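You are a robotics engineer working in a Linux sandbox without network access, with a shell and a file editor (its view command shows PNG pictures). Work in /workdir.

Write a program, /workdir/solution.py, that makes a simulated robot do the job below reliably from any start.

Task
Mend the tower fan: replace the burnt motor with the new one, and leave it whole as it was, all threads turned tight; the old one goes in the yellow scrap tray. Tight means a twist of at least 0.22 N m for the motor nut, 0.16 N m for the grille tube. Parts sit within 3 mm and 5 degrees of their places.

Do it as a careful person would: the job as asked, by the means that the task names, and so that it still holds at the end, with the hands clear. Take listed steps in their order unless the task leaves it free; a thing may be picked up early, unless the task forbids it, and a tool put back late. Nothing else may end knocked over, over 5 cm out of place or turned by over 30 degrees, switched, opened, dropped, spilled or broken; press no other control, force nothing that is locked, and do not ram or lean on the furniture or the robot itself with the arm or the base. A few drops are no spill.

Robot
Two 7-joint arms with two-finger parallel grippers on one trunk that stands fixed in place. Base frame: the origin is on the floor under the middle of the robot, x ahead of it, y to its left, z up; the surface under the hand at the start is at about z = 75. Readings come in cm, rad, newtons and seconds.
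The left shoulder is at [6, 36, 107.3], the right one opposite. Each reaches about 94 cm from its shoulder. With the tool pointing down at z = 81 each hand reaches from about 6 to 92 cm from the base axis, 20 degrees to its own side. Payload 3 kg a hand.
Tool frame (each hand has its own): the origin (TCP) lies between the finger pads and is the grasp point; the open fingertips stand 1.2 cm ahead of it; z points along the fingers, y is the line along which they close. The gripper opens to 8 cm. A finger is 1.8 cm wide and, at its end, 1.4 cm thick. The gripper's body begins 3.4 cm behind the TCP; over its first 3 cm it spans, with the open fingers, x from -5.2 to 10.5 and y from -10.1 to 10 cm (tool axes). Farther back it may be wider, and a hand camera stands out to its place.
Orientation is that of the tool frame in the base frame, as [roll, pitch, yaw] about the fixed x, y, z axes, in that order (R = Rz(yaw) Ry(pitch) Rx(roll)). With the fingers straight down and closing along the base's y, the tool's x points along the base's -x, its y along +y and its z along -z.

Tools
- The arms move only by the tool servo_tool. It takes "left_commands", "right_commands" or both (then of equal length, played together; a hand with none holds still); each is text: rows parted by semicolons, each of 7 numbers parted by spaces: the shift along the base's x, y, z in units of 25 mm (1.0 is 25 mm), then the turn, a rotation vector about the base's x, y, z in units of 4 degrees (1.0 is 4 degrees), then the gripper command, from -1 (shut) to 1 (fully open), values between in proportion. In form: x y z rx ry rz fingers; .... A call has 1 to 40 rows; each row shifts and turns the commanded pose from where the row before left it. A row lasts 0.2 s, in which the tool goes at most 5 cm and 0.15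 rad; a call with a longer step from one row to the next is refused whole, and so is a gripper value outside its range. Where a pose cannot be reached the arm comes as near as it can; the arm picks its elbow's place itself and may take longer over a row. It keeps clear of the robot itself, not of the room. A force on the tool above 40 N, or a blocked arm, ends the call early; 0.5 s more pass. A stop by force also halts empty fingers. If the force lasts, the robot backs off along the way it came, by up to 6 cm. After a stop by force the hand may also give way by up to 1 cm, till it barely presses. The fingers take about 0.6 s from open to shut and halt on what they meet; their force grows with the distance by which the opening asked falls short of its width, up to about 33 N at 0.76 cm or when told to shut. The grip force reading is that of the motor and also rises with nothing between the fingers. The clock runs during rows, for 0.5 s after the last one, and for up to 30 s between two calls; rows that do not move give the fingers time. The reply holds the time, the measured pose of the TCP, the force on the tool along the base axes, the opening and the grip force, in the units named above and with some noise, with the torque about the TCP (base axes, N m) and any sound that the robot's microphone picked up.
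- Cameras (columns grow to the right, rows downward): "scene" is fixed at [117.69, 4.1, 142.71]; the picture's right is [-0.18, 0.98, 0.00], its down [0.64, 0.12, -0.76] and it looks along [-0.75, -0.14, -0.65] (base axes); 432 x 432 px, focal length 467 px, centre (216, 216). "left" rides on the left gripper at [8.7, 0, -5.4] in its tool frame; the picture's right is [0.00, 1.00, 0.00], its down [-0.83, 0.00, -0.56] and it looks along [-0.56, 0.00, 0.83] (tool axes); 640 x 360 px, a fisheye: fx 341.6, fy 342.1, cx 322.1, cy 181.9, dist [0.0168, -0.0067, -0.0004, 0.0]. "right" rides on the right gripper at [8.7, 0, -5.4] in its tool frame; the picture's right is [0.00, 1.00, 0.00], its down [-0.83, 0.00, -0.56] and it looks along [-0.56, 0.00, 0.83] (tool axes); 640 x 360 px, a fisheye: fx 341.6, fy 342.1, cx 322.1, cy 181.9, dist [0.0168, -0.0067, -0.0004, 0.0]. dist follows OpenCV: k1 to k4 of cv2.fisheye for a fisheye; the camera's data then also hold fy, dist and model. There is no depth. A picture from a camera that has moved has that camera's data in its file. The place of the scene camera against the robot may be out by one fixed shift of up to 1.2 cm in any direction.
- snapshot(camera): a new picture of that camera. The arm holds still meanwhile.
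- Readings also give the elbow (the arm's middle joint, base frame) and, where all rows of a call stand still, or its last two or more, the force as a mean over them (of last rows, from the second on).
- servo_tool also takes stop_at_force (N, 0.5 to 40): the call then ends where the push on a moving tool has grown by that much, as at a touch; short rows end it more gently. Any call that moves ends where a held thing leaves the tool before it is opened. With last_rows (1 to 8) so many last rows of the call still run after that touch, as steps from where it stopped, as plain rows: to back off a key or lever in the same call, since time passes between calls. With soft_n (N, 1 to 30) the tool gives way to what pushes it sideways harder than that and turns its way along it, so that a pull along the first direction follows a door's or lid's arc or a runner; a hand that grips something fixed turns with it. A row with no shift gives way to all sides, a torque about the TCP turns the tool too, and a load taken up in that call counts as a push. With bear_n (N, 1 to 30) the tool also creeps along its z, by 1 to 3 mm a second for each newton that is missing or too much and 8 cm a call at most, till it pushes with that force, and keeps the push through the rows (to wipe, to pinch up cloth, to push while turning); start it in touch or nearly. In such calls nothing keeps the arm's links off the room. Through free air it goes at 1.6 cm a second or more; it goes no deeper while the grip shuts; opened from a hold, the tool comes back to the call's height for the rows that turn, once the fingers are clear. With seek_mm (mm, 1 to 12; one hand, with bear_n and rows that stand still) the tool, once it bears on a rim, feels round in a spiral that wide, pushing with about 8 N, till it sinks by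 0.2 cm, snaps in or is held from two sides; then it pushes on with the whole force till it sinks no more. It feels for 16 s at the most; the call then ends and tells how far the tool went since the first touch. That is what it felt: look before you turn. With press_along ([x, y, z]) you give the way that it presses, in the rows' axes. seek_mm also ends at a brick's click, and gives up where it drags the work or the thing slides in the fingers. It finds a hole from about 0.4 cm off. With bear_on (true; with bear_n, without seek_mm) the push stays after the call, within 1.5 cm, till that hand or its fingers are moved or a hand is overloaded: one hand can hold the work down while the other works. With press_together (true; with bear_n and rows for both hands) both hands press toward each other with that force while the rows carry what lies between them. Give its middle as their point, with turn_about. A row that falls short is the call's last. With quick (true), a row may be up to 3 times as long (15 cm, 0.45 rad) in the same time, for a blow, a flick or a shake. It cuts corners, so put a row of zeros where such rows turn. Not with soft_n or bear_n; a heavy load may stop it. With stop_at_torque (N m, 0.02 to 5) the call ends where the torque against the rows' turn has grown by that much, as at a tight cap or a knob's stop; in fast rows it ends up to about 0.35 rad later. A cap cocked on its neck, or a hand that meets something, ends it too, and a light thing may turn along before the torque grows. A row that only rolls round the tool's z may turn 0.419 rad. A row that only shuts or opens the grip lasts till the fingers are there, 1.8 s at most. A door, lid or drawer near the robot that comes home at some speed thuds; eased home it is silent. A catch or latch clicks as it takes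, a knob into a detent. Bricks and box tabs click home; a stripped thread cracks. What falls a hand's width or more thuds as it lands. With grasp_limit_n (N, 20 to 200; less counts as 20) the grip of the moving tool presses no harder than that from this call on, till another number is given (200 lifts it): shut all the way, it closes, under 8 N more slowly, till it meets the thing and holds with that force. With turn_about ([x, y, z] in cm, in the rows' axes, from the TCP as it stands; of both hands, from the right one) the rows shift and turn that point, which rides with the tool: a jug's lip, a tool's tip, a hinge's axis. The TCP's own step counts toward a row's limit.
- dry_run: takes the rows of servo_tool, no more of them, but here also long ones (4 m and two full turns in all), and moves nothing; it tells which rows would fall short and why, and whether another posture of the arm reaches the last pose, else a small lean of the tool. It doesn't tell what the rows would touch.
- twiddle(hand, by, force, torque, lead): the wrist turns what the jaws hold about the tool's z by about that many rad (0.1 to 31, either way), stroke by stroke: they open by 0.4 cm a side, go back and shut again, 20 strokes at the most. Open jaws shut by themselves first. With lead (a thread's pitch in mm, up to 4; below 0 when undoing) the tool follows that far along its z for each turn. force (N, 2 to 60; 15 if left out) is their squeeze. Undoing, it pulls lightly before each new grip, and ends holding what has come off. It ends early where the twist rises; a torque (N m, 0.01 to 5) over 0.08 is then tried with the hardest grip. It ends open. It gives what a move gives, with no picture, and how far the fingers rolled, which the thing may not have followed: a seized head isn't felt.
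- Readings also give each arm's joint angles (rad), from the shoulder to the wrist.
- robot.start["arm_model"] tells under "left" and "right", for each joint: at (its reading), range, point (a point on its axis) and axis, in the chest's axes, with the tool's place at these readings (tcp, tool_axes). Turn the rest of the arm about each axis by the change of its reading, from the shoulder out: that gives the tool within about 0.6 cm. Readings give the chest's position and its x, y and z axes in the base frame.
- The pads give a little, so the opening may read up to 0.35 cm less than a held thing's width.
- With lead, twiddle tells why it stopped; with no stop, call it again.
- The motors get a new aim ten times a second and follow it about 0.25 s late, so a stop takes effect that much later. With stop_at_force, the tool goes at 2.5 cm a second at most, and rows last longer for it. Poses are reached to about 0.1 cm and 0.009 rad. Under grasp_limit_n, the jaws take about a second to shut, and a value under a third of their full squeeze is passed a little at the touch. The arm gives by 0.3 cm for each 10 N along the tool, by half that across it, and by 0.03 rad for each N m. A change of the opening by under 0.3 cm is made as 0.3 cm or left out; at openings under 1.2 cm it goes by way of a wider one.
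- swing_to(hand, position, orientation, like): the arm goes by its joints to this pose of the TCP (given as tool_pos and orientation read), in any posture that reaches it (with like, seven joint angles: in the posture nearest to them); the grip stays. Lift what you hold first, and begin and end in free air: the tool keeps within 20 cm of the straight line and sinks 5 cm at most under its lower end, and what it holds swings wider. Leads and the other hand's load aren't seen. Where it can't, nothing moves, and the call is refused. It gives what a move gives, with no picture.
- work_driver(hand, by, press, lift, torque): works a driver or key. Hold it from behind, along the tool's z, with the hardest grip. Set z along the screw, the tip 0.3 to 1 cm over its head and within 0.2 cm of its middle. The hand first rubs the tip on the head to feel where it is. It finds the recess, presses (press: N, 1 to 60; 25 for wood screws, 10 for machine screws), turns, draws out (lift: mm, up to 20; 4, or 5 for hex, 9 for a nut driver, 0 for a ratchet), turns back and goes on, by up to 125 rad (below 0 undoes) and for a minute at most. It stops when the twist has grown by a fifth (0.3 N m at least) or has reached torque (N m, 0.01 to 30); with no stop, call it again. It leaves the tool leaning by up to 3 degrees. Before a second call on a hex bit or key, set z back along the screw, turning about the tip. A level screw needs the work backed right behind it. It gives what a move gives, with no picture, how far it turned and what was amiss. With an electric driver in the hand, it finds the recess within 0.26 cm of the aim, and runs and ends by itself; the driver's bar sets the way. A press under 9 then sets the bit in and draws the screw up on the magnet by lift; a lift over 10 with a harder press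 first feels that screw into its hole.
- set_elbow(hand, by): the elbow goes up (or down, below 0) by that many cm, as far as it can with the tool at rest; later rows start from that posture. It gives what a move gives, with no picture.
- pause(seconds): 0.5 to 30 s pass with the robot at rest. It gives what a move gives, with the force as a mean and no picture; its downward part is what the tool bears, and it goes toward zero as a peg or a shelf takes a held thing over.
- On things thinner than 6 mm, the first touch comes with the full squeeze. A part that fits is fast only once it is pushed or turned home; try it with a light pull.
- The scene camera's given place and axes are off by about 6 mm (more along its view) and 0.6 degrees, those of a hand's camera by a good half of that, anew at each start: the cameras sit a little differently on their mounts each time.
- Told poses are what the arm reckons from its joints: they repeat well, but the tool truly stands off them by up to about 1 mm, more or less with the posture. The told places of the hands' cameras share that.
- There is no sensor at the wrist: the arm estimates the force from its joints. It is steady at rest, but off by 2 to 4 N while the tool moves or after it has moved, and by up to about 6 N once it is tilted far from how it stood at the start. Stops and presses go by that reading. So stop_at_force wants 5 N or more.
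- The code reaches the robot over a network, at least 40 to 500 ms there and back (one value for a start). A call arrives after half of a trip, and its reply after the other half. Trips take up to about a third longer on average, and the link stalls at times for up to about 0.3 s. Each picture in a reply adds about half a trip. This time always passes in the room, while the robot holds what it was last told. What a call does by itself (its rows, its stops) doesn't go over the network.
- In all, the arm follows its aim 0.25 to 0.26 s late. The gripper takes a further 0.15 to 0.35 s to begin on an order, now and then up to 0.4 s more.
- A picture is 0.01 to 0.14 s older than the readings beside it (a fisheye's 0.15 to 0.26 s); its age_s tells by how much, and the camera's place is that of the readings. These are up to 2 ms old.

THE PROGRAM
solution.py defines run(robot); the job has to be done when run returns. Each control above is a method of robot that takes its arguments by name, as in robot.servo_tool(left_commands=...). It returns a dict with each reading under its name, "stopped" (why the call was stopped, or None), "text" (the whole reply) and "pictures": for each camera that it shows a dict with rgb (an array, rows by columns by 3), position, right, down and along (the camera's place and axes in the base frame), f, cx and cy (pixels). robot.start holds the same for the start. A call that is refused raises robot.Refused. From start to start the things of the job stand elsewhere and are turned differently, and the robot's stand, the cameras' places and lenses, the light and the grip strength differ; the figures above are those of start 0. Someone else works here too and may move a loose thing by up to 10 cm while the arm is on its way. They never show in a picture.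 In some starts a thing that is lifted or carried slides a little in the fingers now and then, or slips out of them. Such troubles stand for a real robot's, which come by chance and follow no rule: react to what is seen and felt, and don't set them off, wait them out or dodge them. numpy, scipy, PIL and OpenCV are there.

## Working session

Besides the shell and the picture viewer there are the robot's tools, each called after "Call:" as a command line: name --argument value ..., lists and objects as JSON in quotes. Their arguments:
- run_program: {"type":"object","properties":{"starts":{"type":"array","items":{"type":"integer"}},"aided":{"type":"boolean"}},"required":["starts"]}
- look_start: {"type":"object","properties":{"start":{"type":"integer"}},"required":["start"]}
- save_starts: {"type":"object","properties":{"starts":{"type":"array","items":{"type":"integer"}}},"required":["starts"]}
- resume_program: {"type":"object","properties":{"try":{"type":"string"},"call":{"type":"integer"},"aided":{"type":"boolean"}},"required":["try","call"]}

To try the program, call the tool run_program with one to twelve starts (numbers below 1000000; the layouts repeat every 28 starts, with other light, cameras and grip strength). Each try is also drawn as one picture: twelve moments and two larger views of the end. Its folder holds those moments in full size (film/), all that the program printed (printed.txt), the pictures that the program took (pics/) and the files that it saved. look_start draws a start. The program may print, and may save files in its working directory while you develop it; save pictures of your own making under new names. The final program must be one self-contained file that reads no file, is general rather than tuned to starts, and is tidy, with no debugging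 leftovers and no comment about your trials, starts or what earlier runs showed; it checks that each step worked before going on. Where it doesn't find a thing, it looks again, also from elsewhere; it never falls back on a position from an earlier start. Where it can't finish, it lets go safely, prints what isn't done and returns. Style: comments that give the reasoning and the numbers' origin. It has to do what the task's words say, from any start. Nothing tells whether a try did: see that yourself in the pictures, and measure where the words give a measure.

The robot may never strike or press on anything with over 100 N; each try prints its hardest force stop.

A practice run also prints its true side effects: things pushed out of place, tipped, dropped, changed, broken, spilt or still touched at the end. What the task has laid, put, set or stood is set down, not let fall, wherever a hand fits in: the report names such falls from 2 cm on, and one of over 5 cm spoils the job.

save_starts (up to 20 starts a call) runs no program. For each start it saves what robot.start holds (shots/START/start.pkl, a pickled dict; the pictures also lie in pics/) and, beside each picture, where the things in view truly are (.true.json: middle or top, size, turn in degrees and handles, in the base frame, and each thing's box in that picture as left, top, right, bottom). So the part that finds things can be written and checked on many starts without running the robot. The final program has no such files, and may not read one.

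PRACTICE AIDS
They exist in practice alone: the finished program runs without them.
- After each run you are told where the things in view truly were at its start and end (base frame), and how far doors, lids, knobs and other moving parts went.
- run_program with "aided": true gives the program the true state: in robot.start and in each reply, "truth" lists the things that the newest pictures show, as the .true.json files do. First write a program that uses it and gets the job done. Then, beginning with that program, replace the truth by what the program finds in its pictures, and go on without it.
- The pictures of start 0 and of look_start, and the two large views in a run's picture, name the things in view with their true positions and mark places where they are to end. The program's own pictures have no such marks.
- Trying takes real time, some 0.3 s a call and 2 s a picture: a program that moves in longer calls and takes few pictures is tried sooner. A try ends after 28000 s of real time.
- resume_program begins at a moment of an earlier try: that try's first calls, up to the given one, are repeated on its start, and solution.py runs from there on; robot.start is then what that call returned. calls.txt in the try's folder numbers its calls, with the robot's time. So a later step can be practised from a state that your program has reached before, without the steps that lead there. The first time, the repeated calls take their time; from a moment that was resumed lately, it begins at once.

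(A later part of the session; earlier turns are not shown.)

```bash
cd /workdir && cat src/60_job.py
```

```text
# ---------------------------------------------------------------- the job

LEANS = (0, -12, -22, 30, 40)               # a lean lengthens the reach; beyond -22 the camera nears the table
ATTEMPTS = 8
THREAD_START = 0.6                          # a part that lies on its thread is this far over its seat
# Past a thread's last turn the pads and the seat give some 30 degrees before the twist is there.  Pressed
# down with 18 N the base then slips on the table at about 0.5 N m, which keeps the threads from harm.
WIND_UP = 55


def nominal_hold(part, lean):
    """An upright part's pose in the tool frame.  A leaning hand grips higher, as its fingers' corners dip."""
    sin, cos = np.sin(np.radians(lean)), np.cos(np.radians(lean))
    axis = np.array([sin, 0, -cos])
    return Pose(-(part.grip + 0.9 * abs(sin)) * axis, axis)


class Job(Bench):
    def __init__(self, robot):
        super().__init__(robot)
        self.fitter = None                          # the arm that works on the fan
        self.screwed = {NUT, TUBE}                  # the parts that are on their threads

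    def attempt(self, step, *args):
        """Do a step, and begin it again after a mishap."""
        mishap = None
        for _ in range(ATTEMPTS):
            try:
                if mishap:
                    self.recover()
                return step(*args)
            except Mishap as error:
                mishap = error
                print("again:", mishap)
        raise Unfinished(str(mishap))

    def survey(self):
        """Find the fan, the new motor and the tray, and calibrate the camera of the arm nearer the fan."""
        room = self.room
        middle = np.append(np.mean([arm.pos[:2] for arm in self.arms], axis=0), TABLE) + [12, 0, 0]
        for view in [arm.view(self.robot.start) for arm in self.arms]:
            room.tray = room.tray or search_tray(view)
            for part in (BASE, NEW_MOTOR):
                if part not in room.loose:
                    self.pick_out(view, part, middle, 50)
            room.take_in(view)
        self.use(self.nearer_arm(room.loose[BASE].foot if BASE in room.loose else middle))
        if BASE not in room.loose:
            self.attempt(self.find, BASE, middle)
        self.attempt(self.calibrate, BASE)
        self.fitter = self.arm
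        if NEW_MOTOR not in room.loose:
            self.attempt(self.find, NEW_MOTOR, middle)
        if room.tray is None:
            self.attempt(self.find_tray, middle)

    # ---- choosing poses

    def best_tool(self, arm, part, hold, *feet):
        """The least cramped yaw for holding the part at all of these feet: its cost and the first pose."""
        best = np.inf, None
        for roll in range(-135, 136, 15):
            tools = [tool_for(hold, foot, arm.middle_yaw(feet[0]) + roll) for foot in feet]
            cost = abs(roll + ROLL_MIDDLE[arm.side]) / 150
            for tool in tools:
                cost += self.room.crowding(arm, tool, part) + max(1.5 - arm.spare_reach(tool), 0)
            best = min(best, (cost, tools[0]), key=lambda choice: choice[0])
        return best

    def shaft_way(self, part):
        """The part's foot in the fan, and where it is lifted clear of what stays there."""
        foot = self.room.loose[BASE].foot
        return foot + part.seat * UP, np.append(foot[:2], self.room.top(part) + CLEAR)

    def landing(self, arm, part, hold, place):
        """The best pose for putting the part, held so, in the "fan", in the "tray" or on the "table"."""
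        room = self.room
        if place == "fan":
            # Only the tube has to be lifted so high that it may take a lean to reach.
            suits = arm is self.fitter and abs(hold.axis[0]) < (0.4 if part is TUBE else 0.1)
            return self.best_tool(arm, part, hold, *self.shaft_way(part)) if suits else (np.inf, None)
        if place == "tray":
            options = sorted(((0.2 * np.linalg.norm(local), room.tray.place(local))
                              for local in grid(np.linspace(-3.5, 3.5, 5), [-1.5, 0, 1.5], [TRAY_FLOOR])),
                             key=lambda option: option[0])
        else:
            # The arm that takes it on must reach it with the fingers straight down.
            taker = self.nearer_arm(room.tray.centre) if part is OLD_MOTOR else self.fitter
            start = self.held_pose(arm.tool).foot if self.held else room.pose(part).foot
            options = [(cost, spot) for cost, spot in room.spots(part, start)
                       if all(40 < apart(spot, a.shoulder) < 76 for a in (arm, taker))]
        best = np.inf, None
        for extra, foot in options[:40]:
            if extra < best[0]:
                cost, tool = self.best_tool(arm, part, hold, foot)
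                best = min(best, (extra + cost, tool), key=lambda choice: choice[0])
        return best

    def plan(self, part, place):
        """Arm, gripping pose and hold for taking the part there, or for taking it to a nearer spot first."""
        in_fan, choices = part in self.room.stack, []
        feet = self.shaft_way(part) if in_fan else [self.room.pose(part).foot]
        for arm in [self.fitter] if in_fan else self.arms:
            for lean in LEANS[:3 if part is TUBE else 1 if in_fan else None]:
                hold = nominal_hold(part, lean)
                cost, tool = self.best_tool(arm, part, hold, *feet)
                cost += abs(lean) / 12 + 2 * (arm is not self.arm)
                if cost < min([c[0] for c in choices] + [np.inf]):
                    onward = 0 if place == "table" else self.landing(arm, part, hold, place)[0]
                    detour = 8 if in_fan else 1000
                    choices += [(cost + onward, arm, tool, hold, place), (cost + detour, arm, tool, hold, "table")]
        if not choices:
            raise Unfinished(f"no hand gets at the {part.name}")
        return min(choices, key=lambda choice: choice[0])[1:]

    def hover(self, part, tool):
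        """The pose over the gripping pose from which the fingers clear the part."""
        top = self.room.top() if part in self.room.stack else self.room.pose(part).foot[2] + part.height
        return self.arm.drawn_in(tool.at_height(top + 1.5 + CLEAR))

    # ---- gripping and letting go

    def straddle(self, part, tool, hold):
        """Go over the part, measure it and put the open fingers round it; gives its pose."""
        arm = self.arm
        arm.set_opening(part.width + PLAY)
        self.travel(self.hover(part, tool))
        pose = self.confirm(part)
        planned, tool = tool, tool_for(hold, pose.foot, tool.yaw)
        if apart(planned.pos, tool.pos) > 1:
            raise Mishap(f"the {part.name} has been moved")
        arm.go(self.hover(part, tool))
        if arm.shift(tool.pos - arm.pos, stop_at_force=8) and arm.pos[2] > tool.pos[2] + 0.3:
            raise Mishap(f"the hand met something on its way down to the {part.name}")
        return pose

    def close_on(self, part):
        self.arm.set_opening(0)
        if abs(self.arm.opening - part.width) > 0.3:
            raise Mishap(f"the fingers closed to {self.arm.opening:.1f} cm, not on the {part.name}")

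    def cap_is_off(self):
        return self.fitter.sounds[-1:] == ["pop"]

    def press_cap(self):
        """Press the gripped cap home on the tube; it snaps in at about 10 N."""
        self.arm.play([], 12, bear_n=20)
        self.arm.sounds.clear()

    def take(self, part, tool, hold):
        """Grip the part and lift it a little."""
        arm, room = self.arm, self.room
        pose = self.straddle(part, tool, hold)
        self.close_on(part)
        if part is TUBE and self.cap_is_off():
            self.press_cap()
        from_fan = part in room.stack
        room.remove(part)
        # The pads centre the part between them; along them it stays where it was seen.
        self.held = part
        self.hold = Pose((pose.foot - arm.pos) @ arm.rot * [1, 0, 1], pose.axis @ arm.rot * [1, 0, 1])
        if arm.shift(CLEAR * UP, 0.3, stop_at_force=15):
            raise Mishap(f"the {part.name} is stuck")
        view = self.look()
        if from_fan and part.pitch and (self.cap_is_off() or self.base_is_lifted(view)):
            self.screwed.add(part)
            raise Mishap(f"the {part.name} is still on its thread")
        self.check_hold(view)

    def base_is_lifted(self, view):
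        foot, shape = self.room.loose[BASE].foot, self.room.shape(BASE)
        seen = best_sighting(measure(view, shape, Pose(foot + lift * UP), self.hiding(BASE), (0.3, 0.3, 0.3, 0, 0, 0))
                             for lift in (0, CLEAR))
        return seen is not None and seen.pose.foot[2] > TABLE + CLEAR / 2

    def check_hold(self, view):
        """Make sure that the held part has not slid or turned in the fingers by more than a fit may err."""
        part, was = self.held, self.hold
        if part is TUBE and self.cap_is_off():
            raise Mishap("the cap came off the tube")
        now = self.sight_held(view) if abs(self.arm.opening - part.width) < 0.5 else None
        if now is None:
            raise Mishap(f"the {part.name} is not seen in the fingers")
        slide = max(np.linalg.norm(now.at(height) - was.at(height)) for height in (0, part.grip))
        if slide > 0.45 or np.degrees(np.arccos(min(now.axis @ was.axis, 1))) > 7:
            self.hold = now
            raise Mishap(f"the {part.name} slid in the fingers")

    def carry(self, tool):
        """Take the held part to this pose, with a look at it after a long climb."""
        arm, height = self.arm, self.cruise_height(tool)
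        if height > arm.pos[2] + 3:
            arm.go(arm.drawn_in(arm.tool.at_height(height)), step=1.5)
            self.check_hold(self.look())
        self.travel(tool)

    def rise_from(self, part):
        self.arm.set_opening(part.width + PLAY)
        self.arm.go(self.hover(part, self.arm.tool), step=1.5)

    def let_go(self, pose=None):
        """Open the fingers and rise from the held part, which stands at this pose or else is in the fan."""
        part, self.held = self.held, None
        self.room.put(part, pose)
        self.rise_from(part)

    def set_down(self, place):
        """Stand the held part in the "tray" or on the "table"."""
        arm, room, part = self.arm, self.room, self.held
        tool = self.landing(arm, part, self.hold, place)[1]
        if tool is None:
            raise Mishap(f"there is no room for the {part.name} in the {place}")
        self.carry(tool.raised(CLEAR + (TRAY_HEIGHT - TRAY_FLOOR) * (place == "tray")))
        tray, view = room.tray, self.look()
        self.check_hold(view)
        if place == "tray" and tray.is_gone(view, self.hiding()):
            if room.tray is tray:
                self.find_tray(tray.centre)
            return self.set_down(place)
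        arm.lower_to(tool.pos[2] + 0.7)
        met = arm.lower_to(tool.pos[2] - 0.7, 0.12, 5)
        pose = self.held_pose(arm.tool)
        if met and arm.pos[2] > tool.pos[2] + 0.6:
            room.bar(pose.foot)
            raise Mishap(f"something is under the {part.name}")
        return self.let_go(Pose(np.append(pose.foot[:2], TABLE + TRAY_FLOOR * (place == "tray"))))

    def insert(self):
        """Put the held part in its place on the fan; a threaded part stays where its thread begins."""
        arm, room, part = self.arm, self.room, self.held
        tool = self.landing(arm, part, self.hold, "fan")[1]
        if tool is None:
            raise Mishap(f"the hand has no room to put the {part.name} in")
        top = room.top()
        over = tool.raised(top + CLEAR - TABLE - part.seat)
        # A leaning camera looks farther out, so it has to stand back to have the base in its picture.
        self.carry(replace(over, pos=over.pos - 0.5 * min(over.lean, 0) * unit(over.rot[:, 0] * [1, 1, 0])))
        view = self.look()
        self.check_hold(view)
        base = self.sight(view, BASE)
        if base is None or apart(base.foot, self.held_pose(tool).foot) > 1.5:
            raise Mishap("the base is not where it was expected")

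        def way_to(height):
            return np.append(base.foot[:2], height) - arm.pos - arm.rot @ self.hold.foot

        rest = TABLE + part.seat + THREAD_START * bool(part.pitch)
        arm.go(replace(arm.tool, pos=arm.pos + way_to(top + CLEAR)), step=1.5)
        arm.shift(way_to(top + 0.4), 0.3)
        if top > rest + 3 and not arm.shift(way_to(rest + 2), stop_at_force=6):
            arm.shift(way_to(rest + 1.9), 0.2)
        arm.shift(way_to(rest - 0.4), 0.15, stop_at_force=6)
        for options in ({"bear_n": 7}, {"bear_n": 9, "seek_mm": 3}):
            if way_to(rest)[2] < -0.4:
                arm.play([], 8, press_along=[0, 0, -1], **options)
        if way_to(rest)[2] < -0.4:
            arm.shift((top + CLEAR - self.held_pose(arm.tool).foot[2]) * UP)
            raise Mishap(f"the {part.name} does not go in")
        self.let_go()

    def recover(self):
        """After a mishap: put down what is still held, and free the hand."""
        arm, room, part = self.arm, self.room, self.held
        if part is None:
            arm.set_opening(max(arm.asked_opening, arm.opening + PLAY))
            if arm.pos[2] < LOOKOUT - 8:
                arm.go(arm.drawn_in(arm.tool.raised(7)), step=1.5)
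            return
        foot = self.held_pose(arm.tool).foot
        over_fan = apart(foot, room.loose[BASE].foot) < 1.5
        cap_only = part is TUBE and self.cap_is_off()
        if arm.opening < part.width - 0.6:
            # It has left the fingers.  The next look tells where it really is.
            self.let_go(None if over_fan else Pose(np.append(foot[:2], TABLE)))
            self.find(part, foot)
        elif cap_only or over_fan and foot[2] < room.top() + 0.5:
            arm.lower_to(arm.pos[2] - (foot[2] - TABLE - part.seat * over_fan) - 0.5, 0.25, 6)
            if cap_only:
                self.press_cap()
            self.let_go(None if over_fan else Pose(np.append(foot[:2], TABLE)))
        else:
            self.set_down("table")

    # ---- threads

    def reach_for_thread(self, part):
        """Put the open fingers round the part; gives its height over its seat and the yaws to turn between."""
        room, arm = self.room, self.fitter
        self.use(arm)
        hold = Pose(part.turning_grip * UP, -UP)
        centre = room.pose(part).at(part.turning_grip)
        yaws = arm.middle_yaw(centre) + np.arange(-120, 141, 10)
        balls = (arm_balls(arm, Tool(centre, yaw), part.width + PLAY) for yaw in yaws)
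        free = np.array([room.gaps(*b, BASE).min() > 0.7 for b in balls] + [False])
        runs = [(start, start + np.argmin(free[start:]) - 1) for start in np.flatnonzero(free)]
        first, last = yaws[list(max(runs + [(0, 0)], key=lambda run: run[1] - run[0]))]
        if last - first < WIND_UP + 15:
            raise Unfinished(f"the hand has no room to turn the {part.name}")
        pose = self.straddle(part, Tool(centre, np.clip(arm.tool.yaw, first, last)), hold)
        return pose.foot[2] - TABLE - part.seat, first, last

    def regrip(self, part, yaw, height):
        """Open, turn the wrist to this yaw and close again, this far over the part's seat."""
        arm = self.arm
        arm.set_opening(part.width + PLAY)
        arm.sag += 0.5                              # a palm that rubs on the cap would turn the tube along
        arm.spin(yaw - arm.tool.yaw, 22)
        arm.shift(self.room.loose[BASE].foot + (part.seat + height) * UP - arm.pos)
        self.close_on(part)

    def unscrew(self, part):
        """Turn the part off its thread, with over half a turn to spare, and leave it lying on the thread."""
        arm = self.fitter
        lift, first, last = self.reach_for_thread(part)
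        total = 360 * (part.turns * np.clip(1 - lift / THREAD_START, 0.15, 1) + 0.55)
        count = int(np.ceil(total / (last - first)))
        for stroke in range(count):
            self.regrip(part, last - total / count, part.turning_grip + np.clip(lift, 0, THREAD_START))
            if stroke == 0:
                # Press before the first turn, or the base would turn instead.
                arm.play([], 6, bear_n=18)
            if arm.spin(last - arm.tool.yaw, 18 if stroke else 12, bear_n=10 if stroke else 18):
                raise Mishap(f"the hand was stopped in unscrewing the {part.name}")
            lift += part.pitch * total / count / 360
        self.rise_from(part)
        if self.confirm(part).foot[2] < TABLE + part.seat + THREAD_START - 0.2:
            raise Mishap(f"the {part.name} has not come up its thread")
        self.screwed.discard(part)

    def twist(self):
        """The torque against a clockwise turn."""
        return self.arm.reading("ft_torque")[2]

    def run_down(self, part, angle, first, last):
        """Turn the part in by this angle, so that the wrist can go on; gives the twists read on the way."""
        arm, twists = self.arm, []
        count = int(np.ceil((angle + WIND_UP) / (last - first)))
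        marks = np.minimum(np.linspace(0, angle + WIND_UP, count + 1), angle)
        for done, stroke in zip(marks, np.diff(marks)):
            self.regrip(part, last, part.turning_grip + part.pitch * (angle - done) / 360)
            arm.play([], 4, bear_n=14)
            twists.append(self.twist())
            if arm.spin(-stroke, 12, 3, bear_n=14):
                raise Mishap(f"the hand was stopped in screwing on the {part.name}")
            twists.append(self.twist())
        return twists[:-1]

    def wind_up(self, part, offset):
        """Turn on in small steps; tells whether the twist has grown to what the part needs.

        Single readings scatter by 0.1 N m, so it takes a mean that is well over the mark.  A stop by
        torque is of no use here: it ends the push, and the wound-up pads then spin the base.
        """
        twists = []
        for step in [20] + [5] * ((WIND_UP - 20) // 5):
            self.arm.spin(-step, 4, 3, bear_n=18)
            twists.append(self.twist() - offset)
            if len(twists) >= 3 and np.mean(twists[-3:]) > part.twist + 0.12:
                return True
        return np.mean(twists) > part.twist + 0.04

    def tighten(self, part):
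        """Turn the part down its thread until it is tight."""
        self.bring(part, "fan")
        lift, first, last = self.reach_for_thread(part)
        # Of a part that has been turned before, only its height tells how far it has to go (to 0.1 cm).
        angle = 360 * (max(lift - 0.1, 0) / part.pitch if part in self.screwed else part.turns)
        self.screwed.add(part)
        free_twists = self.run_down(part, angle, first, last)
        for _ in range(5):
            if self.wind_up(part, np.mean(free_twists)):
                break
            free_twists += self.run_down(part, 0, first, last)
        else:
            raise Mishap(f"the {part.name} does not get tight")
        if part is TUBE:
            self.regrip(part, self.arm.tool.yaw, part.grip)
            self.press_cap()
        self.rise_from(part)
        if self.confirm(part).foot[2] > TABLE + part.seat + 0.25:
            self.hop(part, "table")
            raise Mishap(f"the {part.name} went tight short of its seat")

    # ---- whole steps

    def hop(self, part, place):
        if part in self.screwed:
            self.unscrew(part)
        arm, tool, hold, place = self.plan(part, place)
        self.use(arm)
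        if not arm.calibrated:
            self.calibrate(part)
            tool = tool_for(hold, self.room.pose(part).foot, tool.yaw)
        self.take(part, tool, hold)
        if place == "fan":
            self.insert()
        else:
            self.set_down(place)

    def bring(self, part, place):
        """Bring the part to the "table", the "tray" or the "fan", and see that it is there."""
        room = self.room
        for _ in range(3):
            if room.place_of(part) != place:
                self.hop(part, place)
        if room.place_of(part) != place:
            raise Mishap(f"the {part.name} did not get to the {place}")
        if apart(self.arm.pos, room.pose(part).foot) > 4:
            self.travel(self.hover(part, self.plan(part, "table")[1]))
        pose = self.confirm(part)
        if place == "fan" and pose.foot[2] > TABLE + part.seat + THREAD_START * bool(part.pitch) + 0.3:
            self.hop(part, "table")
            raise Mishap(f"the {part.name} did not sit home")

    def working_spot(self):
        """The nearest place for the fan at which the hand gets over it and can turn beside the leaflet."""
        room, arm, foot = self.room, self.fitter, self.room.loose[BASE].foot
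        highest = (room.top() + 1.5 + CLEAR - TABLE) * UP

        def suits(spot, spare, margin):
            return arm.spare_reach(Tool(spot + highest, 0)) > spare and room.margin("air", spot) > margin

        if suits(foot, 0.4, 7.5):
            return None
        for spot in sorted(disc_points(foot, 18, 1), key=lambda spot: apart(spot, foot)):
            way = np.linspace(foot, spot, 8)[1:] + 1.5 * UP
            if (suits(spot, 2, 9) and room.margin("table", spot) > BASE.radius + 2
                    and room.gaps(way, BASE.radius, BASE).min() > 0.7):
                return spot
        raise Unfinished("the fan cannot be brought within reach")

    def carry_fan(self, spot):
        """Carry the whole fan by its cap to this spot, just over the table and without turning it."""
        arm, room = self.arm, self.room
        feet = [foot + TUBE.seat * UP for foot in (room.loose[BASE].foot, spot)]
        choices = []
        for lean in (0, -12, -22):
            hold = nominal_hold(TUBE, lean)
            cost, tool = self.best_tool(arm, TUBE, hold, *feet)
            choices.append((cost + abs(lean) / 4, tool, hold))
        cost, tool, hold = min(choices, key=lambda choice: choice[0])
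        if tool is None:
            raise Unfinished("the fan is out of reach")
        self.straddle(TUBE, tool, hold)
        self.close_on(TUBE)
        tool, way = arm.tool, spot - room.loose[BASE].foot
        arm.shift(0.7 * UP, 0.15)
        if not self.cap_is_off():
            arm.shift(way, 0.4, stop_at_force=12)
        arm.lower_to(tool.pos[2] - 0.1, 0.12, 10)
        self.press_cap()
        room.loose[BASE] = Pose(room.loose[BASE].foot + (arm.pos - tool.pos) * [1, 1, 0])
        self.rise_from(TUBE)
        if apart(self.confirm(TUBE).foot, spot) > 1.2:
            raise Mishap("the fan did not come along")

    def steps(self):
        """The steps of the job, each with what it does."""
        yield "finding the fan, the new motor and the tray", self.survey
        home, spot = self.room.loose[BASE].foot, self.working_spot()
        if spot is not None:
            yield "bringing the fan within reach", lambda: self.attempt(self.carry_fan, spot)
        for part in (TUBE, DRUM, NUT, SLEEVE):
            yield f"taking off the {part.name}", lambda: self.attempt(self.bring, part, "table")
        yield "putting the burnt motor in the tray", lambda: self.attempt(self.bring, OLD_MOTOR, "tray")
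        for part in (NEW_MOTOR, SLEEVE, NUT, DRUM, TUBE):
            yield f"fitting the {part.name}", lambda: (self.attempt(self.tighten, part) if part.pitch else
                                                       self.attempt(self.bring, part, "fan"))
        if spot is not None:
            yield "putting the fan back in its place", lambda: self.attempt(self.carry_fan, home)


def run(robot):
    job, doing = Job(robot), "starting"
    try:
        for doing, step in job.steps():
            print(doing)
            step()
        print("The fan is mended.")
    except (Unfinished, robot.Refused) as error:
        print(f"Not done: {doing}, and all that follows it ({error}).")
    try:
        if job.held or job.arm.asked_opening == 0:
            job.attempt(job.recover)
        job.attempt(job.withdraw)
    except (Unfinished, robot.Refused) as error:
        print(f"The hand could not be drawn back ({error}).")
```

```bash
cd /workdir && cat src/50_look.py
```

```text
# ---------------------------------------------------------------- looking

IN_FAN = (0.04, 0.04, 0.5, 0, 0, 0)         # slack of a part on the fan's axis
IN_HAND = (0.15, 0.03, 0.2, 0, 1, 0)        # and of one between the pads, in tool axes
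CLEAR = 1.6                                 # what is carried keeps this far from other things
LOOKOUT = TABLE + 31                        # the height for looking around: over the leaflet, which is 26.5 high


class Bench:
    """The two arms, of which one at a time is out over the table, and what they have seen."""

    def __init__(self, robot):
        self.robot, self.room = robot, Room()
        self.arms = [Arm(robot, side) for side in ("left", "right")]
        self.arm = None                             # the arm that is out
        self.held = self.hold = None                # the part in its fingers, and its pose in the tool frame
        self.slid = 0.0                             # how far that part may have slid down since it was gripped

    def nearer_arm(self, point):
        return min(self.arms, key=lambda arm: apart(arm.shoulder, point))

    def use(self, arm):
        """Draw the other arm back toward its shoulder, out of this one's way."""
        if arm is not self.arm:
            self.arm = next(other for other in self.arms if other is not arm)
            self.withdraw()
            self.arm = arm

    def withdraw(self):
        rest = self.arm.shoulder * [1, 0.83, 1] + [36, 0, 7]
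        self.travel(Tool(rest, self.arm.heading(rest)))

    def held_pose(self, tool):
        return Pose(tool.pos + tool.rot @ self.hold.foot - self.slid * UP, tool.rot @ self.hold.axis)

    def way_is_clear(self, start, end):
        """Whether the hand and what it holds pass all things, and the leaflet, on the straight way."""
        count = int(max(apart(start.pos, end.pos) / 1.5, abs(start.yaw - end.yaw) / 8, abs(start.lean - end.lean) / 8))
        inside = []
        for share in np.linspace(0, 1, count + 2):
            tool = self.arm.between(start, end, share)
            centres, radii = arm_balls(self.arm, tool, self.arm.opening)
            if self.held:
                rings = [ring_points(r * self.held.radius, z * self.held.height, circle(14))
                         for r, z in [(0, 0), (0.5, 0), (1, 0), (1, 0.33), (1, 0.67), (1, 1)]]
                centres = np.vstack([centres, self.held_pose(tool).place(np.vstack(rings))])
                radii = np.append(radii, np.zeros(len(centres) - len(radii)))
            if min(self.room.gaps(centres, radii).min(), centres[:, 2].min() - TABLE) < CLEAR - 0.2:
                return False
            inside.append(self.room.elbow_room(centres[radii == 0]))
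        return min(inside) > min(inside[0], inside[-1], 0) - 1.5

    def cruise_height(self, goal):
        """The lowest height at which the way to the goal is clear."""
        here, goal = self.arm.tool, self.arm.unwound(goal)
        height = max(here.pos[2], goal.pos[2])
        while height < LOOKOUT and not self.way_is_clear(here.at_height(height), goal.at_height(height)):
            height += 1
        return height

    def travel(self, goal):
        """Up, across and down to the goal."""
        arm, height = self.arm, self.cruise_height(goal)
        corners = [arm.drawn_in(end.at_height(max(min(height, LOOKOUT + 1), end.pos[2]))) for end in (arm.tool, goal)]
        arm.go(*[corner for corner, end in zip(corners, (arm.tool, goal)) if corner.pos[2] > end.pos[2] + 0.2], goal,
               step=2.5 if self.held else 4)

    def hiding(self, *without):
        """The things that may hide a part from the camera."""
        things = self.room.things(*without)
        if self.held and self.held not in without:
            things[self.held] = self.held_pose(self.arm.tool)
        return things

    def look(self):
        """A new picture; what it shows of the table and of things that were moved is taken in."""
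        view, room = self.arm.view(self.robot.snapshot(camera=self.arm.side)), self.room
        if room.tray is None or room.tray.is_gone(view, self.hiding()):
            room.tray = search_tray(view) or room.tray
        for part, pose in list(room.loose.items()):
            if (room.place_of(part) == "table" and pose.tilt < 10 and view.shows(pose.at(part.height / 2))
                    and colour_score(view, room.shape(part), pose.foot[None], UP, self.hiding(part), "table")[0] < 0.2):
                self.pick_out(view, part, pose.foot, 12)
        room.take_in(view)
        return view

    def pick_out(self, view, part, around, radius):
        """Search a picture for a part that stands on the table; tells whether it is there."""
        others = self.hiding(part)
        seen = search_upright(view, self.room.shape(part), np.append(around[:2], TABLE), radius, others)
        if not seen or seen.score < 0.4 or any(apart(seen.pose.foot, pose.foot) < 0.7 * other.radius
                                                for other, pose in others.items() if pose.foot[2] < TABLE + 1):
            return False
        self.room.put(part, seen.pose)
        return True

    def sight_in_fan(self, view, part):
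        """The part on the fan's axis, at its seat or somewhat over it; None if it is not there."""
        room = self.room
        seat = room.loose[BASE].foot + part.seat * UP
        return best_sighting(measure(view, part, Pose(seat + lift * UP), self.hiding(part), IN_FAN, miss=0.25)
                             for lift in (0, 0.5, 1.0, 1.5))

    def sight(self, view, part):
        """Measure the part near where it is thought to be; its pose, or None if it is not there."""
        room = self.room
        if part in room.stack:
            seen = self.sight(view, BASE) and self.sight_in_fan(view, part)
            return seen and seen.pose
        ground = "yellow" if room.place_of(part) == "tray" else "table"
        seen = search_upright(view, room.shape(part), room.loose[part].foot, 1.5, self.hiding(part), ground)
        if seen:
            room.loose[part] = seen.pose
        return seen and seen.pose

    def lookouts(self, around):
        """Pictures of this place from several sides, and then of the table round it."""
        ring = around + ring_points(22, 0, circle(6))
        for point in [around, *ring[self.room.margin("table", ring) > 5]]:
            for back, roll in [(10, 0), (4, 90), (4, -90)][:3 if point is around else 1]:
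                pos = np.append(point[:2], LOOKOUT) - back * self.arm.outward(point)
                self.travel(self.arm.drawn_in(Tool(pos, self.arm.heading(point) + roll)))
                yield self.look()

    def find(self, part, around):
        """Search for a part that is not where it was thought to be."""
        room = self.room
        for view in self.lookouts(around):
            if part is not BASE and BASE in room.loose and not self.sight(view, BASE):
                self.pick_out(view, BASE, room.loose[BASE].foot, 15)
            if room.fits_on_top(part) and self.sight_in_fan(view, part):
                return room.put(part)
            if self.pick_out(view, part, around, 45):
                return None
            seen = room.tray and search_upright(view, part, room.tray.centre + TRAY_FLOOR * UP, 7,
                                                self.hiding(part), "yellow")
            if seen:
                return room.put(part, seen.pose)
        raise Unfinished(f"the {part.name} is nowhere to be seen")

    def confirm(self, part):
        """Look at the part from here and give its pose; if it is not there, find it and begin again."""
        room = self.room
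        if part in room.stack:
            self.stand_back()
        view = self.look()
        pose = self.sight(view, part)
        if pose is None:
            missing = BASE if part in room.stack and not self.sight(view, BASE) else part
            self.find(missing, room.pose(missing).foot)
            raise Mishap(f"the {missing.name} was not where it was expected")
        return pose

    def find_tray(self, around):
        for view in self.lookouts(around):
            tray = search_tray(view)
            if tray:
                self.room.tray = tray
                return
        raise Unfinished("the scrap tray is nowhere to be seen")

    def calibrate(self, part):
        """Find how the camera sits on the hand, from pictures of one part taken from four sides."""
        arm, room = self.arm, self.room
        shape, views, feet = room.shape(part), [], []
        for roll, height in [(135, 15), (45, 7), (-45, 15), (-135, 7)]:
            foot = room.loose[part].foot
            self.travel(arm.drawn_in(Tool(foot + (shape.height + height) * UP, arm.middle_yaw(foot) + roll)))
            views.append(self.look())
            if not self.pick_out(views[-1], part, room.loose[part].foot, 4):
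                self.find(part, foot)
                raise Mishap(f"the {part.name} was not where it was expected")
            feet.append(room.loose[part].foot)
        # A shifted camera sees the part off its place by that shift, which turns with the hand.
        terms = np.vstack([np.hstack([np.eye(2), -view.tool_rot[:2, :2]]) for view in views])
        x, y, *shift = np.linalg.lstsq(terms, np.ravel([foot[:2] for foot in feet]), rcond=None)[0]
        error, foot, others = np.append(shift, np.zeros(4)), np.array([x, y, TABLE]), room.things(part)

        def scene(change):
            pose, items = Pose(foot + [*change[6:8], 0]), []
            for view in views:
                view.remount(error + change[:6])
                items.append((view, shape, pose, others))
                if part is BASE and TUBE in room.stack:
                    items.append((view, TUBE, Pose(pose.foot + [*change[8:], TUBE.seat]), {**others, BASE: pose}))
            return items

        # The slack is the error that the robot's description gives for a camera's place and axes.
        change = fit_edges(scene, [0.3] * 3 + [0.3] * 3 + [0.5, 0.5, 0.05, 0.05], 9)
        if min(EdgeMatch(*item, 2).support for item in scene(change) if item[1] is shape) < 0.6:
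            raise Mishap(f"the pictures of the {part.name} do not agree")
        arm.mount_error, arm.calibrated = error + change[:6], True
        room.loose[part] = Pose(foot + [*change[6:8], 0])

    def sight_slide(self, view):
        """How far the held part has slid down in the fingers: 0 unless the picture clearly tells otherwise."""
        part, rot = self.held, view.tool_rot
        foot, axis = view.tool_pos + rot @ self.hold.foot, rot @ self.hold.axis
        kept, *slid = (measure(view, part, Pose(foot - slide * UP, axis), {}, IN_HAND, rot, view.tool_pos, miss=0.3)
                       for slide in np.arange(0, part.slide_room, 0.4))
        best = best_sighting(slid)
        return foot[2] - best.pose.foot[2] if best and best.score > kept.score + 0.15 else 0.0

    def stand_back(self):
        """A hand that leans its camera down looks farther out; from here it sees the table under it."""
        tool = self.arm.tool
        if tool.lean < -5:
            self.arm.go(replace(tool, pos=tool.pos - 0.5 * tool.lean * unit(tool.rot[:, 0] * [1, 1, 0])), step=2)
```

```bash
cd /workdir && cat src/30_arm.py src/40_room.py
```

```text
# ---------------------------------------------------------------- the arms

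DOWN = np.diag([-1.0, 1.0, -1.0])           # the tool's axes with the fingers straight down
# From the arm model: the wrist joint lies this far back from the TCP and this far off the tool's
# axis.  It gets 71.9 cm from the shoulder at the most, and is kept just short of that.
WRIST_BACK, WRIST_OFF, STRETCH = 20.7, 8.8, 71.2
# The last joint turns 164 degrees either way from a middle that lies 45 degrees to one side.
ROLL_MIDDLE, ROLL_SPAN = {"left": -45, "right": 45}, 140
GIVE = 0.065                                # a press takes the aim so many cm under the tool for each N (measured)
ROW_SHIFT, ROW_TURN = 2.5, 4.0              # the units of servo_tool's rows


class Mishap(Exception):
    """A step went otherwise than planned; it is begun again from a new look."""


@dataclass
class Tool:
    """A pose of the tool.  Its closing direction stays level; a lean over 0 raises the camera's side."""
    pos: np.ndarray
    yaw: float
    lean: float = 0.0

    @cached_property
    def rot(self):
        yaw, lean = Rotation.from_rotvec([[0, 0, self.yaw], [0, self.lean, 0]], degrees=True).as_matrix()
        return yaw @ DOWN @ lean

    def at_height(self, z):
        return Tool(np.append(self.pos[:2], z), self.yaw, self.lean)

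    def raised(self, dz):
        return self.at_height(self.pos[2] + dz)

    def toward(self, other, share):
        return Tool(*(a + share * (b - a) for a, b in
                      [(self.pos, other.pos), (self.yaw, other.yaw), (self.lean, other.lean)]))


def tool_for(hold, foot, yaw):
    """The tool pose at which a part, held at this pose in the tool frame, stands upright on this foot."""
    lean = np.degrees(np.arctan2(hold.axis[0], -hold.axis[2]))
    return Tool(foot - Tool(foot, yaw, lean).rot @ hold.foot, yaw, lean)


class Arm:
    """One arm with its gripper and its camera."""

    def __init__(self, robot, side):
        self.robot, self.side, self.reply = robot, side, robot.start
        self.shoulder = robot.start["chest position"] + np.array(robot.start["arm_model"][side]["point"][0])
        self.asked_opening = min(self.opening, 8.0)
        self.white = table_colour(robot.start["pictures"][side]["rgb"])
        self.mount_error, self.calibrated = np.zeros(6), False
        self.sag = 0.0                              # how far a press has left its aim under the tool
        self.sounds = []                            # a pop is the cap coming off, a snap is its going home

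    def reading(self, name):
        return np.array(self.reply[f"{self.side}_{name}"], float)

    @property
    def pos(self):
        return self.reading("tool_pos")

    @property
    def rot(self):
        return Rotation.from_euler("xyz", self.reading("orientation")).as_matrix()

    @property
    def opening(self):
        return float(self.reading("grip_width"))

    @property
    def tool(self):
        rot = self.rot
        return self.unwound(Tool(self.pos, *np.degrees(np.arctan2([-rot[0, 1], rot[2, 0]], [rot[1, 1], -rot[2, 2]]))))

    def outward(self, pos):
        return unit((pos - self.shoulder) * [1, 1, 0])

    def heading(self, pos):
        way = self.outward(pos)
        return np.degrees(np.arctan2(way[1], way[0]))

    def middle_yaw(self, pos):
        return self.heading(pos) + ROLL_MIDDLE[self.side]

    def unwound(self, tool):
        """The same pose, with its yaw counted the way the wrist gets there."""
        middle = self.middle_yaw(tool.pos)
        return Tool(tool.pos, middle + (tool.yaw - middle + 180) % 360 - 180, tool.lean)

    def wrist(self, tool):
        along, outward = tool.rot[:, 2], self.outward(tool.pos)
        return tool.pos - WRIST_BACK * along - WRIST_OFF * unit(outward - (outward @ along) * along)

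    def spare_reach(self, tool):
        return STRETCH - np.linalg.norm(self.wrist(tool) - self.shoulder)

    def drawn_in(self, tool):
        """The pose, brought nearer to the shoulder if it is out of reach."""
        while self.spare_reach(tool) < 0:
            tool = replace(tool, pos=tool.pos + (self.spare_reach(tool) - 0.02) * self.outward(tool.pos))
        return tool

    def between(self, start, end, share):
        """A pose on the way from start to end.  The way bends in where a turning, leaning hand would not reach."""
        return end if share > 0.9999 else self.drawn_in(start.toward(end, share))

    def view(self, reply):
        return View(reply["pictures"][self.side], self.opening, self.white, self.mount_error)

    def play(self, steps, rests, **options):
        """Run rows of a shift and a rotation vector each; tells whether something stopped them."""
        if steps and self.sag and "bear_n" not in options:
            steps, self.sag = [np.append(self.sag * UP, np.zeros(3))] + steps, 0.0
        rows = [np.append(step[:3] / ROW_SHIFT, step[3:] / ROW_TURN) for step in steps] + [np.zeros(6)] * rests
        texts = [" ".join(f"{v:.5f}" for v in [*row, self.asked_opening / 4 - 1]) for row in rows]
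        for first in range(0, len(texts), 40):
            self.reply = self.robot.servo_tool(**{f"{self.side}_commands": ";".join(texts[first:first + 40])}, **options)
            if "bear_n" in options:
                self.sag = GIVE * options["bear_n"]
            self.sounds += re.findall(r"\b(?:pop|snap)\b", self.reply["text"])
            if self.reply["stopped"]:
                if "left the tool" in self.reply["stopped"]:
                    raise Mishap("it slipped out of the fingers")
                return True
        return False

    def go(self, *stops, step=3.5):
        """Through free air from pose to pose, easing in and out of each."""
        here, rot, steps = self.tool, self.rot, []
        for stop in map(self.unwound, stops):
            swing = np.hypot(stop.yaw - here.yaw, stop.lean - here.lean)
            count = int(max(np.linalg.norm(stop.pos - here.pos) / step, swing / 7.5) * 1.3) + 1
            pace = np.minimum(1, 0.4 * np.minimum(np.arange(count) + 1, count - np.arange(count)))
            pos = here.pos
            for share in np.cumsum(pace) / pace.sum():
                tool = self.between(here, stop, share)
                turn = Rotation.from_matrix(tool.rot @ rot.T).as_rotvec(degrees=True)
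                pieces = int(max(np.linalg.norm(tool.pos - pos) / 4.5, np.linalg.norm(turn) / 8.2)) + 1
                steps += [np.append(tool.pos - pos, turn) / pieces] * pieces
                pos, rot = tool.pos, tool.rot
            here = stop
        if self.play(steps, 2):
            raise Mishap("the arm was stopped: " + self.reply["stopped"])
        if np.linalg.norm(self.pos - here.pos) > 1:
            raise Mishap("the arm fell short of its goal")

    def shift(self, by, step=0.5, **options):
        count = int(np.linalg.norm(by) / step) + 1
        return self.play([np.append(by, [0, 0, 0]) / count] * count, 1, **options)

    def lower_to(self, z, step=0.5, force=8):
        """Go straight down; tells whether the tool met something."""
        return self.shift((z - self.pos[2]) * UP, step, stop_at_force=force)

    def spin(self, angle, step, rests=0, **options):
        count = int(abs(angle) / step) + 1
        return self.play([np.append([0, 0, 0], angle * UP) / count] * count, rests, **options)

    def set_opening(self, opening):
        self.asked_opening = min(opening, 8.0)
        self.play([], 1)


# ---------------------------------------------------------------- the room

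def hand_body():
    """Balls (centre in the tool frame, radius) that fill the hand behind its fingers.

    The spans are those of the robot's description; the camera and the box across from it are narrow.
    """
    points = np.vstack([grid(np.linspace(-2.6, 2.6, 5), np.linspace(-10.1, 10.1, 17), [-3.4, -6, -9]),
                        grid([-5.2, -3.9], np.linspace(-3, 3, 5), [-3.4, -6.5, -10]),
                        grid(np.linspace(3.9, 10.5, 6), np.linspace(-2, 2, 4), [-3.4, -8])])
    return np.vstack([np.column_stack([points, np.zeros(len(points))]), grid([0], [0], [-12, -16, -20], [5.5])])


HAND_BODY = hand_body()
PLAY = 1.8                                  # the fingers open this much wider than the part
MAP_CORNER, MAP_SIZE = np.array([10, -80]), (120, 161)      # 1 cm cells over all that the arms reach


def arm_balls(arm, tool, opening):
    """Centres and radii of the balls that fill the fingers, the hand and the wrist."""
    fingers = np.vstack([finger_points(opening, side) for side in (-1, 1)])
    centres = tool.pos + np.vstack([fingers, HAND_BODY[:, :3]]) @ tool.rot.T
    forearm = arm.wrist(tool) + np.outer([0, 8, 16], unit(0.4 * UP - arm.outward(tool.pos)))
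    return np.vstack([centres, forearm]), np.concatenate([np.zeros(len(fingers)), HAND_BODY[:, 3], [7, 6, 6]])


def box_distance(beyond):
    """Signed distance to a box, from how far a point lies beyond its faces on each axis."""
    return np.linalg.norm(np.maximum(beyond, 0), axis=-1) + np.minimum(beyond.max(-1), 0)


def part_distance(part, pose, points):
    local = pose.local(points)
    out, z = np.hypot(local[:, 0], local[:, 1]), local[:, 2]
    # Pins count as 1 cm in radius, lest they pass between the points that stand for the hand.
    return np.min([box_distance(np.column_stack([out - max(radius, 1.0), np.maximum(low - z, z - high)]))
                   for radius, low, high in part.cylinders], axis=0)


@dataclass
class Tray:
    centre: np.ndarray                              # on the table
    axes: np.ndarray                                # columns: long way, short way, up

    def place(self, local):
        return self.centre + local @ self.axes.T

    def beyond_rim(self, points):
        return box_distance(np.abs((points - self.centre) @ self.axes)[..., :2] - TRAY_HALF)

    def wall_distance(self, points):
        """Distance to its walls, which count as thicker than they are for the same reason as pins."""
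        aside = np.abs(self.beyond_rim(points) + TRAY_WALL / 2) - TRAY_WALL
        return box_distance(np.column_stack([aside, points[:, 2] - TABLE - TRAY_HEIGHT]))

    def is_gone(self, view, others):
        """Whether the picture shows a good part of the place of its rim, and the rim is not there."""
        rim = grid(np.linspace(-1, 1, 9), np.linspace(-1, 1, 7))
        rim = rim[np.abs(rim).max(1) == 1] * (TRAY_HALF - 0.7)
        rim = self.place(np.column_stack([rim, np.full(len(rim), TRAY_HEIGHT - 0.3)]))
        seen = in_sight(view, rim, others)
        return seen.sum() > 10 and view.sample("yellow", rim)[0][seen].mean() < 0.75


def search_tray(view):
    """The tray, if the picture shows enough of it: its footprint is yellow at its foot and at its rim."""
    step = 0.5
    cells = grid(*(c + np.arange(0, n, step) for c, n in zip(MAP_CORNER, MAP_SIZE)), [TABLE])
    yellow = np.ones(len(cells), bool)
    for height in (0.3, TRAY_HEIGHT):
        likeness, shown = view.sample("yellow", cells + height * UP)
        yellow &= shown & (likeness > 0.4)
    mask = yellow.reshape(int(MAP_SIZE[0] / step), -1).astype(np.uint8)
    mask = cv2.morphologyEx(cv2.morphologyEx(mask, cv2.MORPH_OPEN, np.ones((2, 2))), cv2.MORPH_DILATE, np.ones((9, 9)))
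    labels = cv2.connectedComponents(mask)[1].ravel()
    yellow &= labels > 0
    if yellow.sum() * step ** 2 < 60:               # about a third of its footprint
        return None
    yellow &= labels == np.bincount(labels[yellow]).argmax()
    centre, size, angle = cv2.minAreaRect(cells[yellow, :2].astype(np.float32))
    if np.abs(np.sort(size)[::-1] - 2 * TRAY_HALF).max() > 1.5:
        return None
    angle += 90 * (size[0] < size[1])
    return Tray(np.append(centre, TABLE), Rotation.from_euler("z", angle, degrees=True).as_matrix())


class Room:
    """What is known of the table and of the things on it."""

    def __init__(self):
        self.loose = {}                             # the poses of the parts that stand by themselves
        self.stack = [OLD_MOTOR, SLEEVE, NUT, DRUM, TUBE]       # the parts on the base, from the bottom up
        self.tray = None
        self.cells = grid(*(c + np.arange(n) for c, n in zip(MAP_CORNER, MAP_SIZE)), [TABLE])
        self.table = np.zeros(len(self.cells), bool)            # where the table top has been seen
        self.air = self.table.copy()                            # where it or the floor has: no wall, no leaflet
        self.margins, self.barred = {}, []

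    def pose(self, part):
        return Pose(self.loose[BASE].foot + part.seat * UP) if part in self.stack else self.loose[part]

    def place_of(self, part):
        if part in self.stack:
            return "fan"
        return "tray" if self.tray and self.tray.beyond_rim(self.loose[part].foot) < 0 else "table"

    def remove(self, part):
        self.loose.pop(part, None)
        self.stack = [other for other in self.stack if other is not part]

    def put(self, part, pose=None):
        """Note that the part is at this pose, or else on top of the fan."""
        self.remove(part)
        if pose is None:
            self.stack.append(part)
        else:
            self.loose[part] = pose

    def fits_on_top(self, part):
        """Whether the part is the one that belongs on top of what is on the base now."""
        order = {OLD_MOTOR: 0, NEW_MOTOR: 0, SLEEVE: 1, NUT: 2, DRUM: 3, TUBE: 4}
        return BASE in self.loose and order.get(part) == sum(other is not part for other in self.stack)

    def top(self, *without):
        """The height of the fan's highest point."""
        return TABLE + max([BASE.height] + [p.seat + p.height for p in self.stack if p not in without])

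    def bar(self, spot):
        """Note that something unknown is at this spot."""
        self.barred.append(spot)

    def things(self, *without):
        parts = list(self.loose) + (self.stack if BASE in self.loose and BASE not in without else [])
        return {part: self.pose(part) for part in parts if part not in without}

    def shape(self, part):
        """The base counts with all that is on it."""
        if part is not BASE:
            return part
        extra = [(radius, p.seat + low, p.seat + high) for p in self.stack for radius, low, high in p.cylinders]
        return replace(BASE, cores=BASE.cores + extra)

    def take_in(self, view):
        """Extend the map by a picture; the place under a known thing is table too."""
        near = apart(self.cells, view.eye) < 2.0 * (view.eye[2] - TABLE)
        for colour, layer in (("table", self.table), ("floor", self.air)):
            likeness, shown = view.sample(colour, self.cells)
            layer |= near & shown & (likeness > 0.7)
        for part, pose in self.loose.items():
            self.table |= apart(self.cells, pose.foot) < part.radius + 2
        if self.tray:
            self.table |= self.tray.beyond_rim(self.cells) < 2
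        self.air |= self.table
        self.margins = {}

    def margin(self, layer, points):
        """How far the points lie inside the "table" or the "air" part of the map; below 0 outside."""
        if layer not in self.margins:
            mask = cv2.medianBlur(getattr(self, layer).reshape(MAP_SIZE).astype(np.uint8), 5)
            mask = cv2.morphologyEx(mask, cv2.MORPH_CLOSE, np.ones((5, 5)))
            inside, outside = (cv2.distanceTransform(m, cv2.DIST_L2, 5) for m in (mask, 1 - mask))
            self.margins[layer] = inside - outside
        index = np.clip(np.round(points[..., :2] - MAP_CORNER).astype(int), 0, np.subtract(MAP_SIZE, 1))
        return self.margins[layer][index[..., 0], index[..., 1]]

    def gaps(self, centres, radii, *without):
        """The least distance of these balls from each thing."""
        distances = [part_distance(part, pose, centres) for part, pose in self.things(*without).items()]
        distances += [self.tray.wall_distance(centres)] if self.tray else []
        return np.array([(d - radii).min() for d in distances] + [np.inf])

    def elbow_room(self, points):
        """How far the points keep from the leaflet and the walls.  The leaflet leans back, so height helps."""
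        return (self.margin("air", points) + 0.2 * (points[:, 2] - TABLE)).min()

    def crowding(self, arm, tool, part):
        """How cramped the hand is round the part: 0 in the open, infinite if it is out of reach or hits."""
        if arm.spare_reach(tool) < 0:
            return np.inf
        centres, radii = arm_balls(arm, tool, part.width + PLAY)
        gaps = self.gaps(centres, radii, part)
        if gaps.min() < 0.1 or (centres[:, 2] - radii).min() < TABLE - 0.3:
            return np.inf
        return (np.maximum(2.5 - np.append(gaps, self.elbow_room(centres[radii == 0])), 0) ** 2).sum()

    def spots(self, part, start):
        """Costs and places to stand the part, the best first: well on the table, out of the way, near the start."""
        cells = self.cells[(self.cells[:, :2] % 2 == 0).all(1)]
        cells = cells[self.margin("table", cells) > part.radius + 2]
        shortfalls = [0.7 * (8 - self.margin("table", cells)), 0.7 * (12 - self.margin("air", cells))]
        free = np.ones(len(cells), bool)
        for other, pose in self.loose.items():
            if other is not part:
                gap = part_distance(other, pose, cells + 1.5 * UP) - part.radius
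                # The hand's body passes over low things, but needs room beside tall ones.
                shortfalls.append((9 if max(part.height, other.height) > 6 else 5) - gap)
                free &= gap > 2
        gap = self.tray.beyond_rim(cells) - part.radius
        shortfalls.append((7 if part.height > 6 else 5) - gap)
        free &= gap > 2
        for spot in self.barred:
            free &= apart(cells, spot) > part.radius + 6
        costs = (np.maximum(shortfalls, 0) ** 2).sum(0) + 0.1 * apart(cells, start)
        return sorted(zip(costs[free], cells[free]), key=lambda option: option[0])
```

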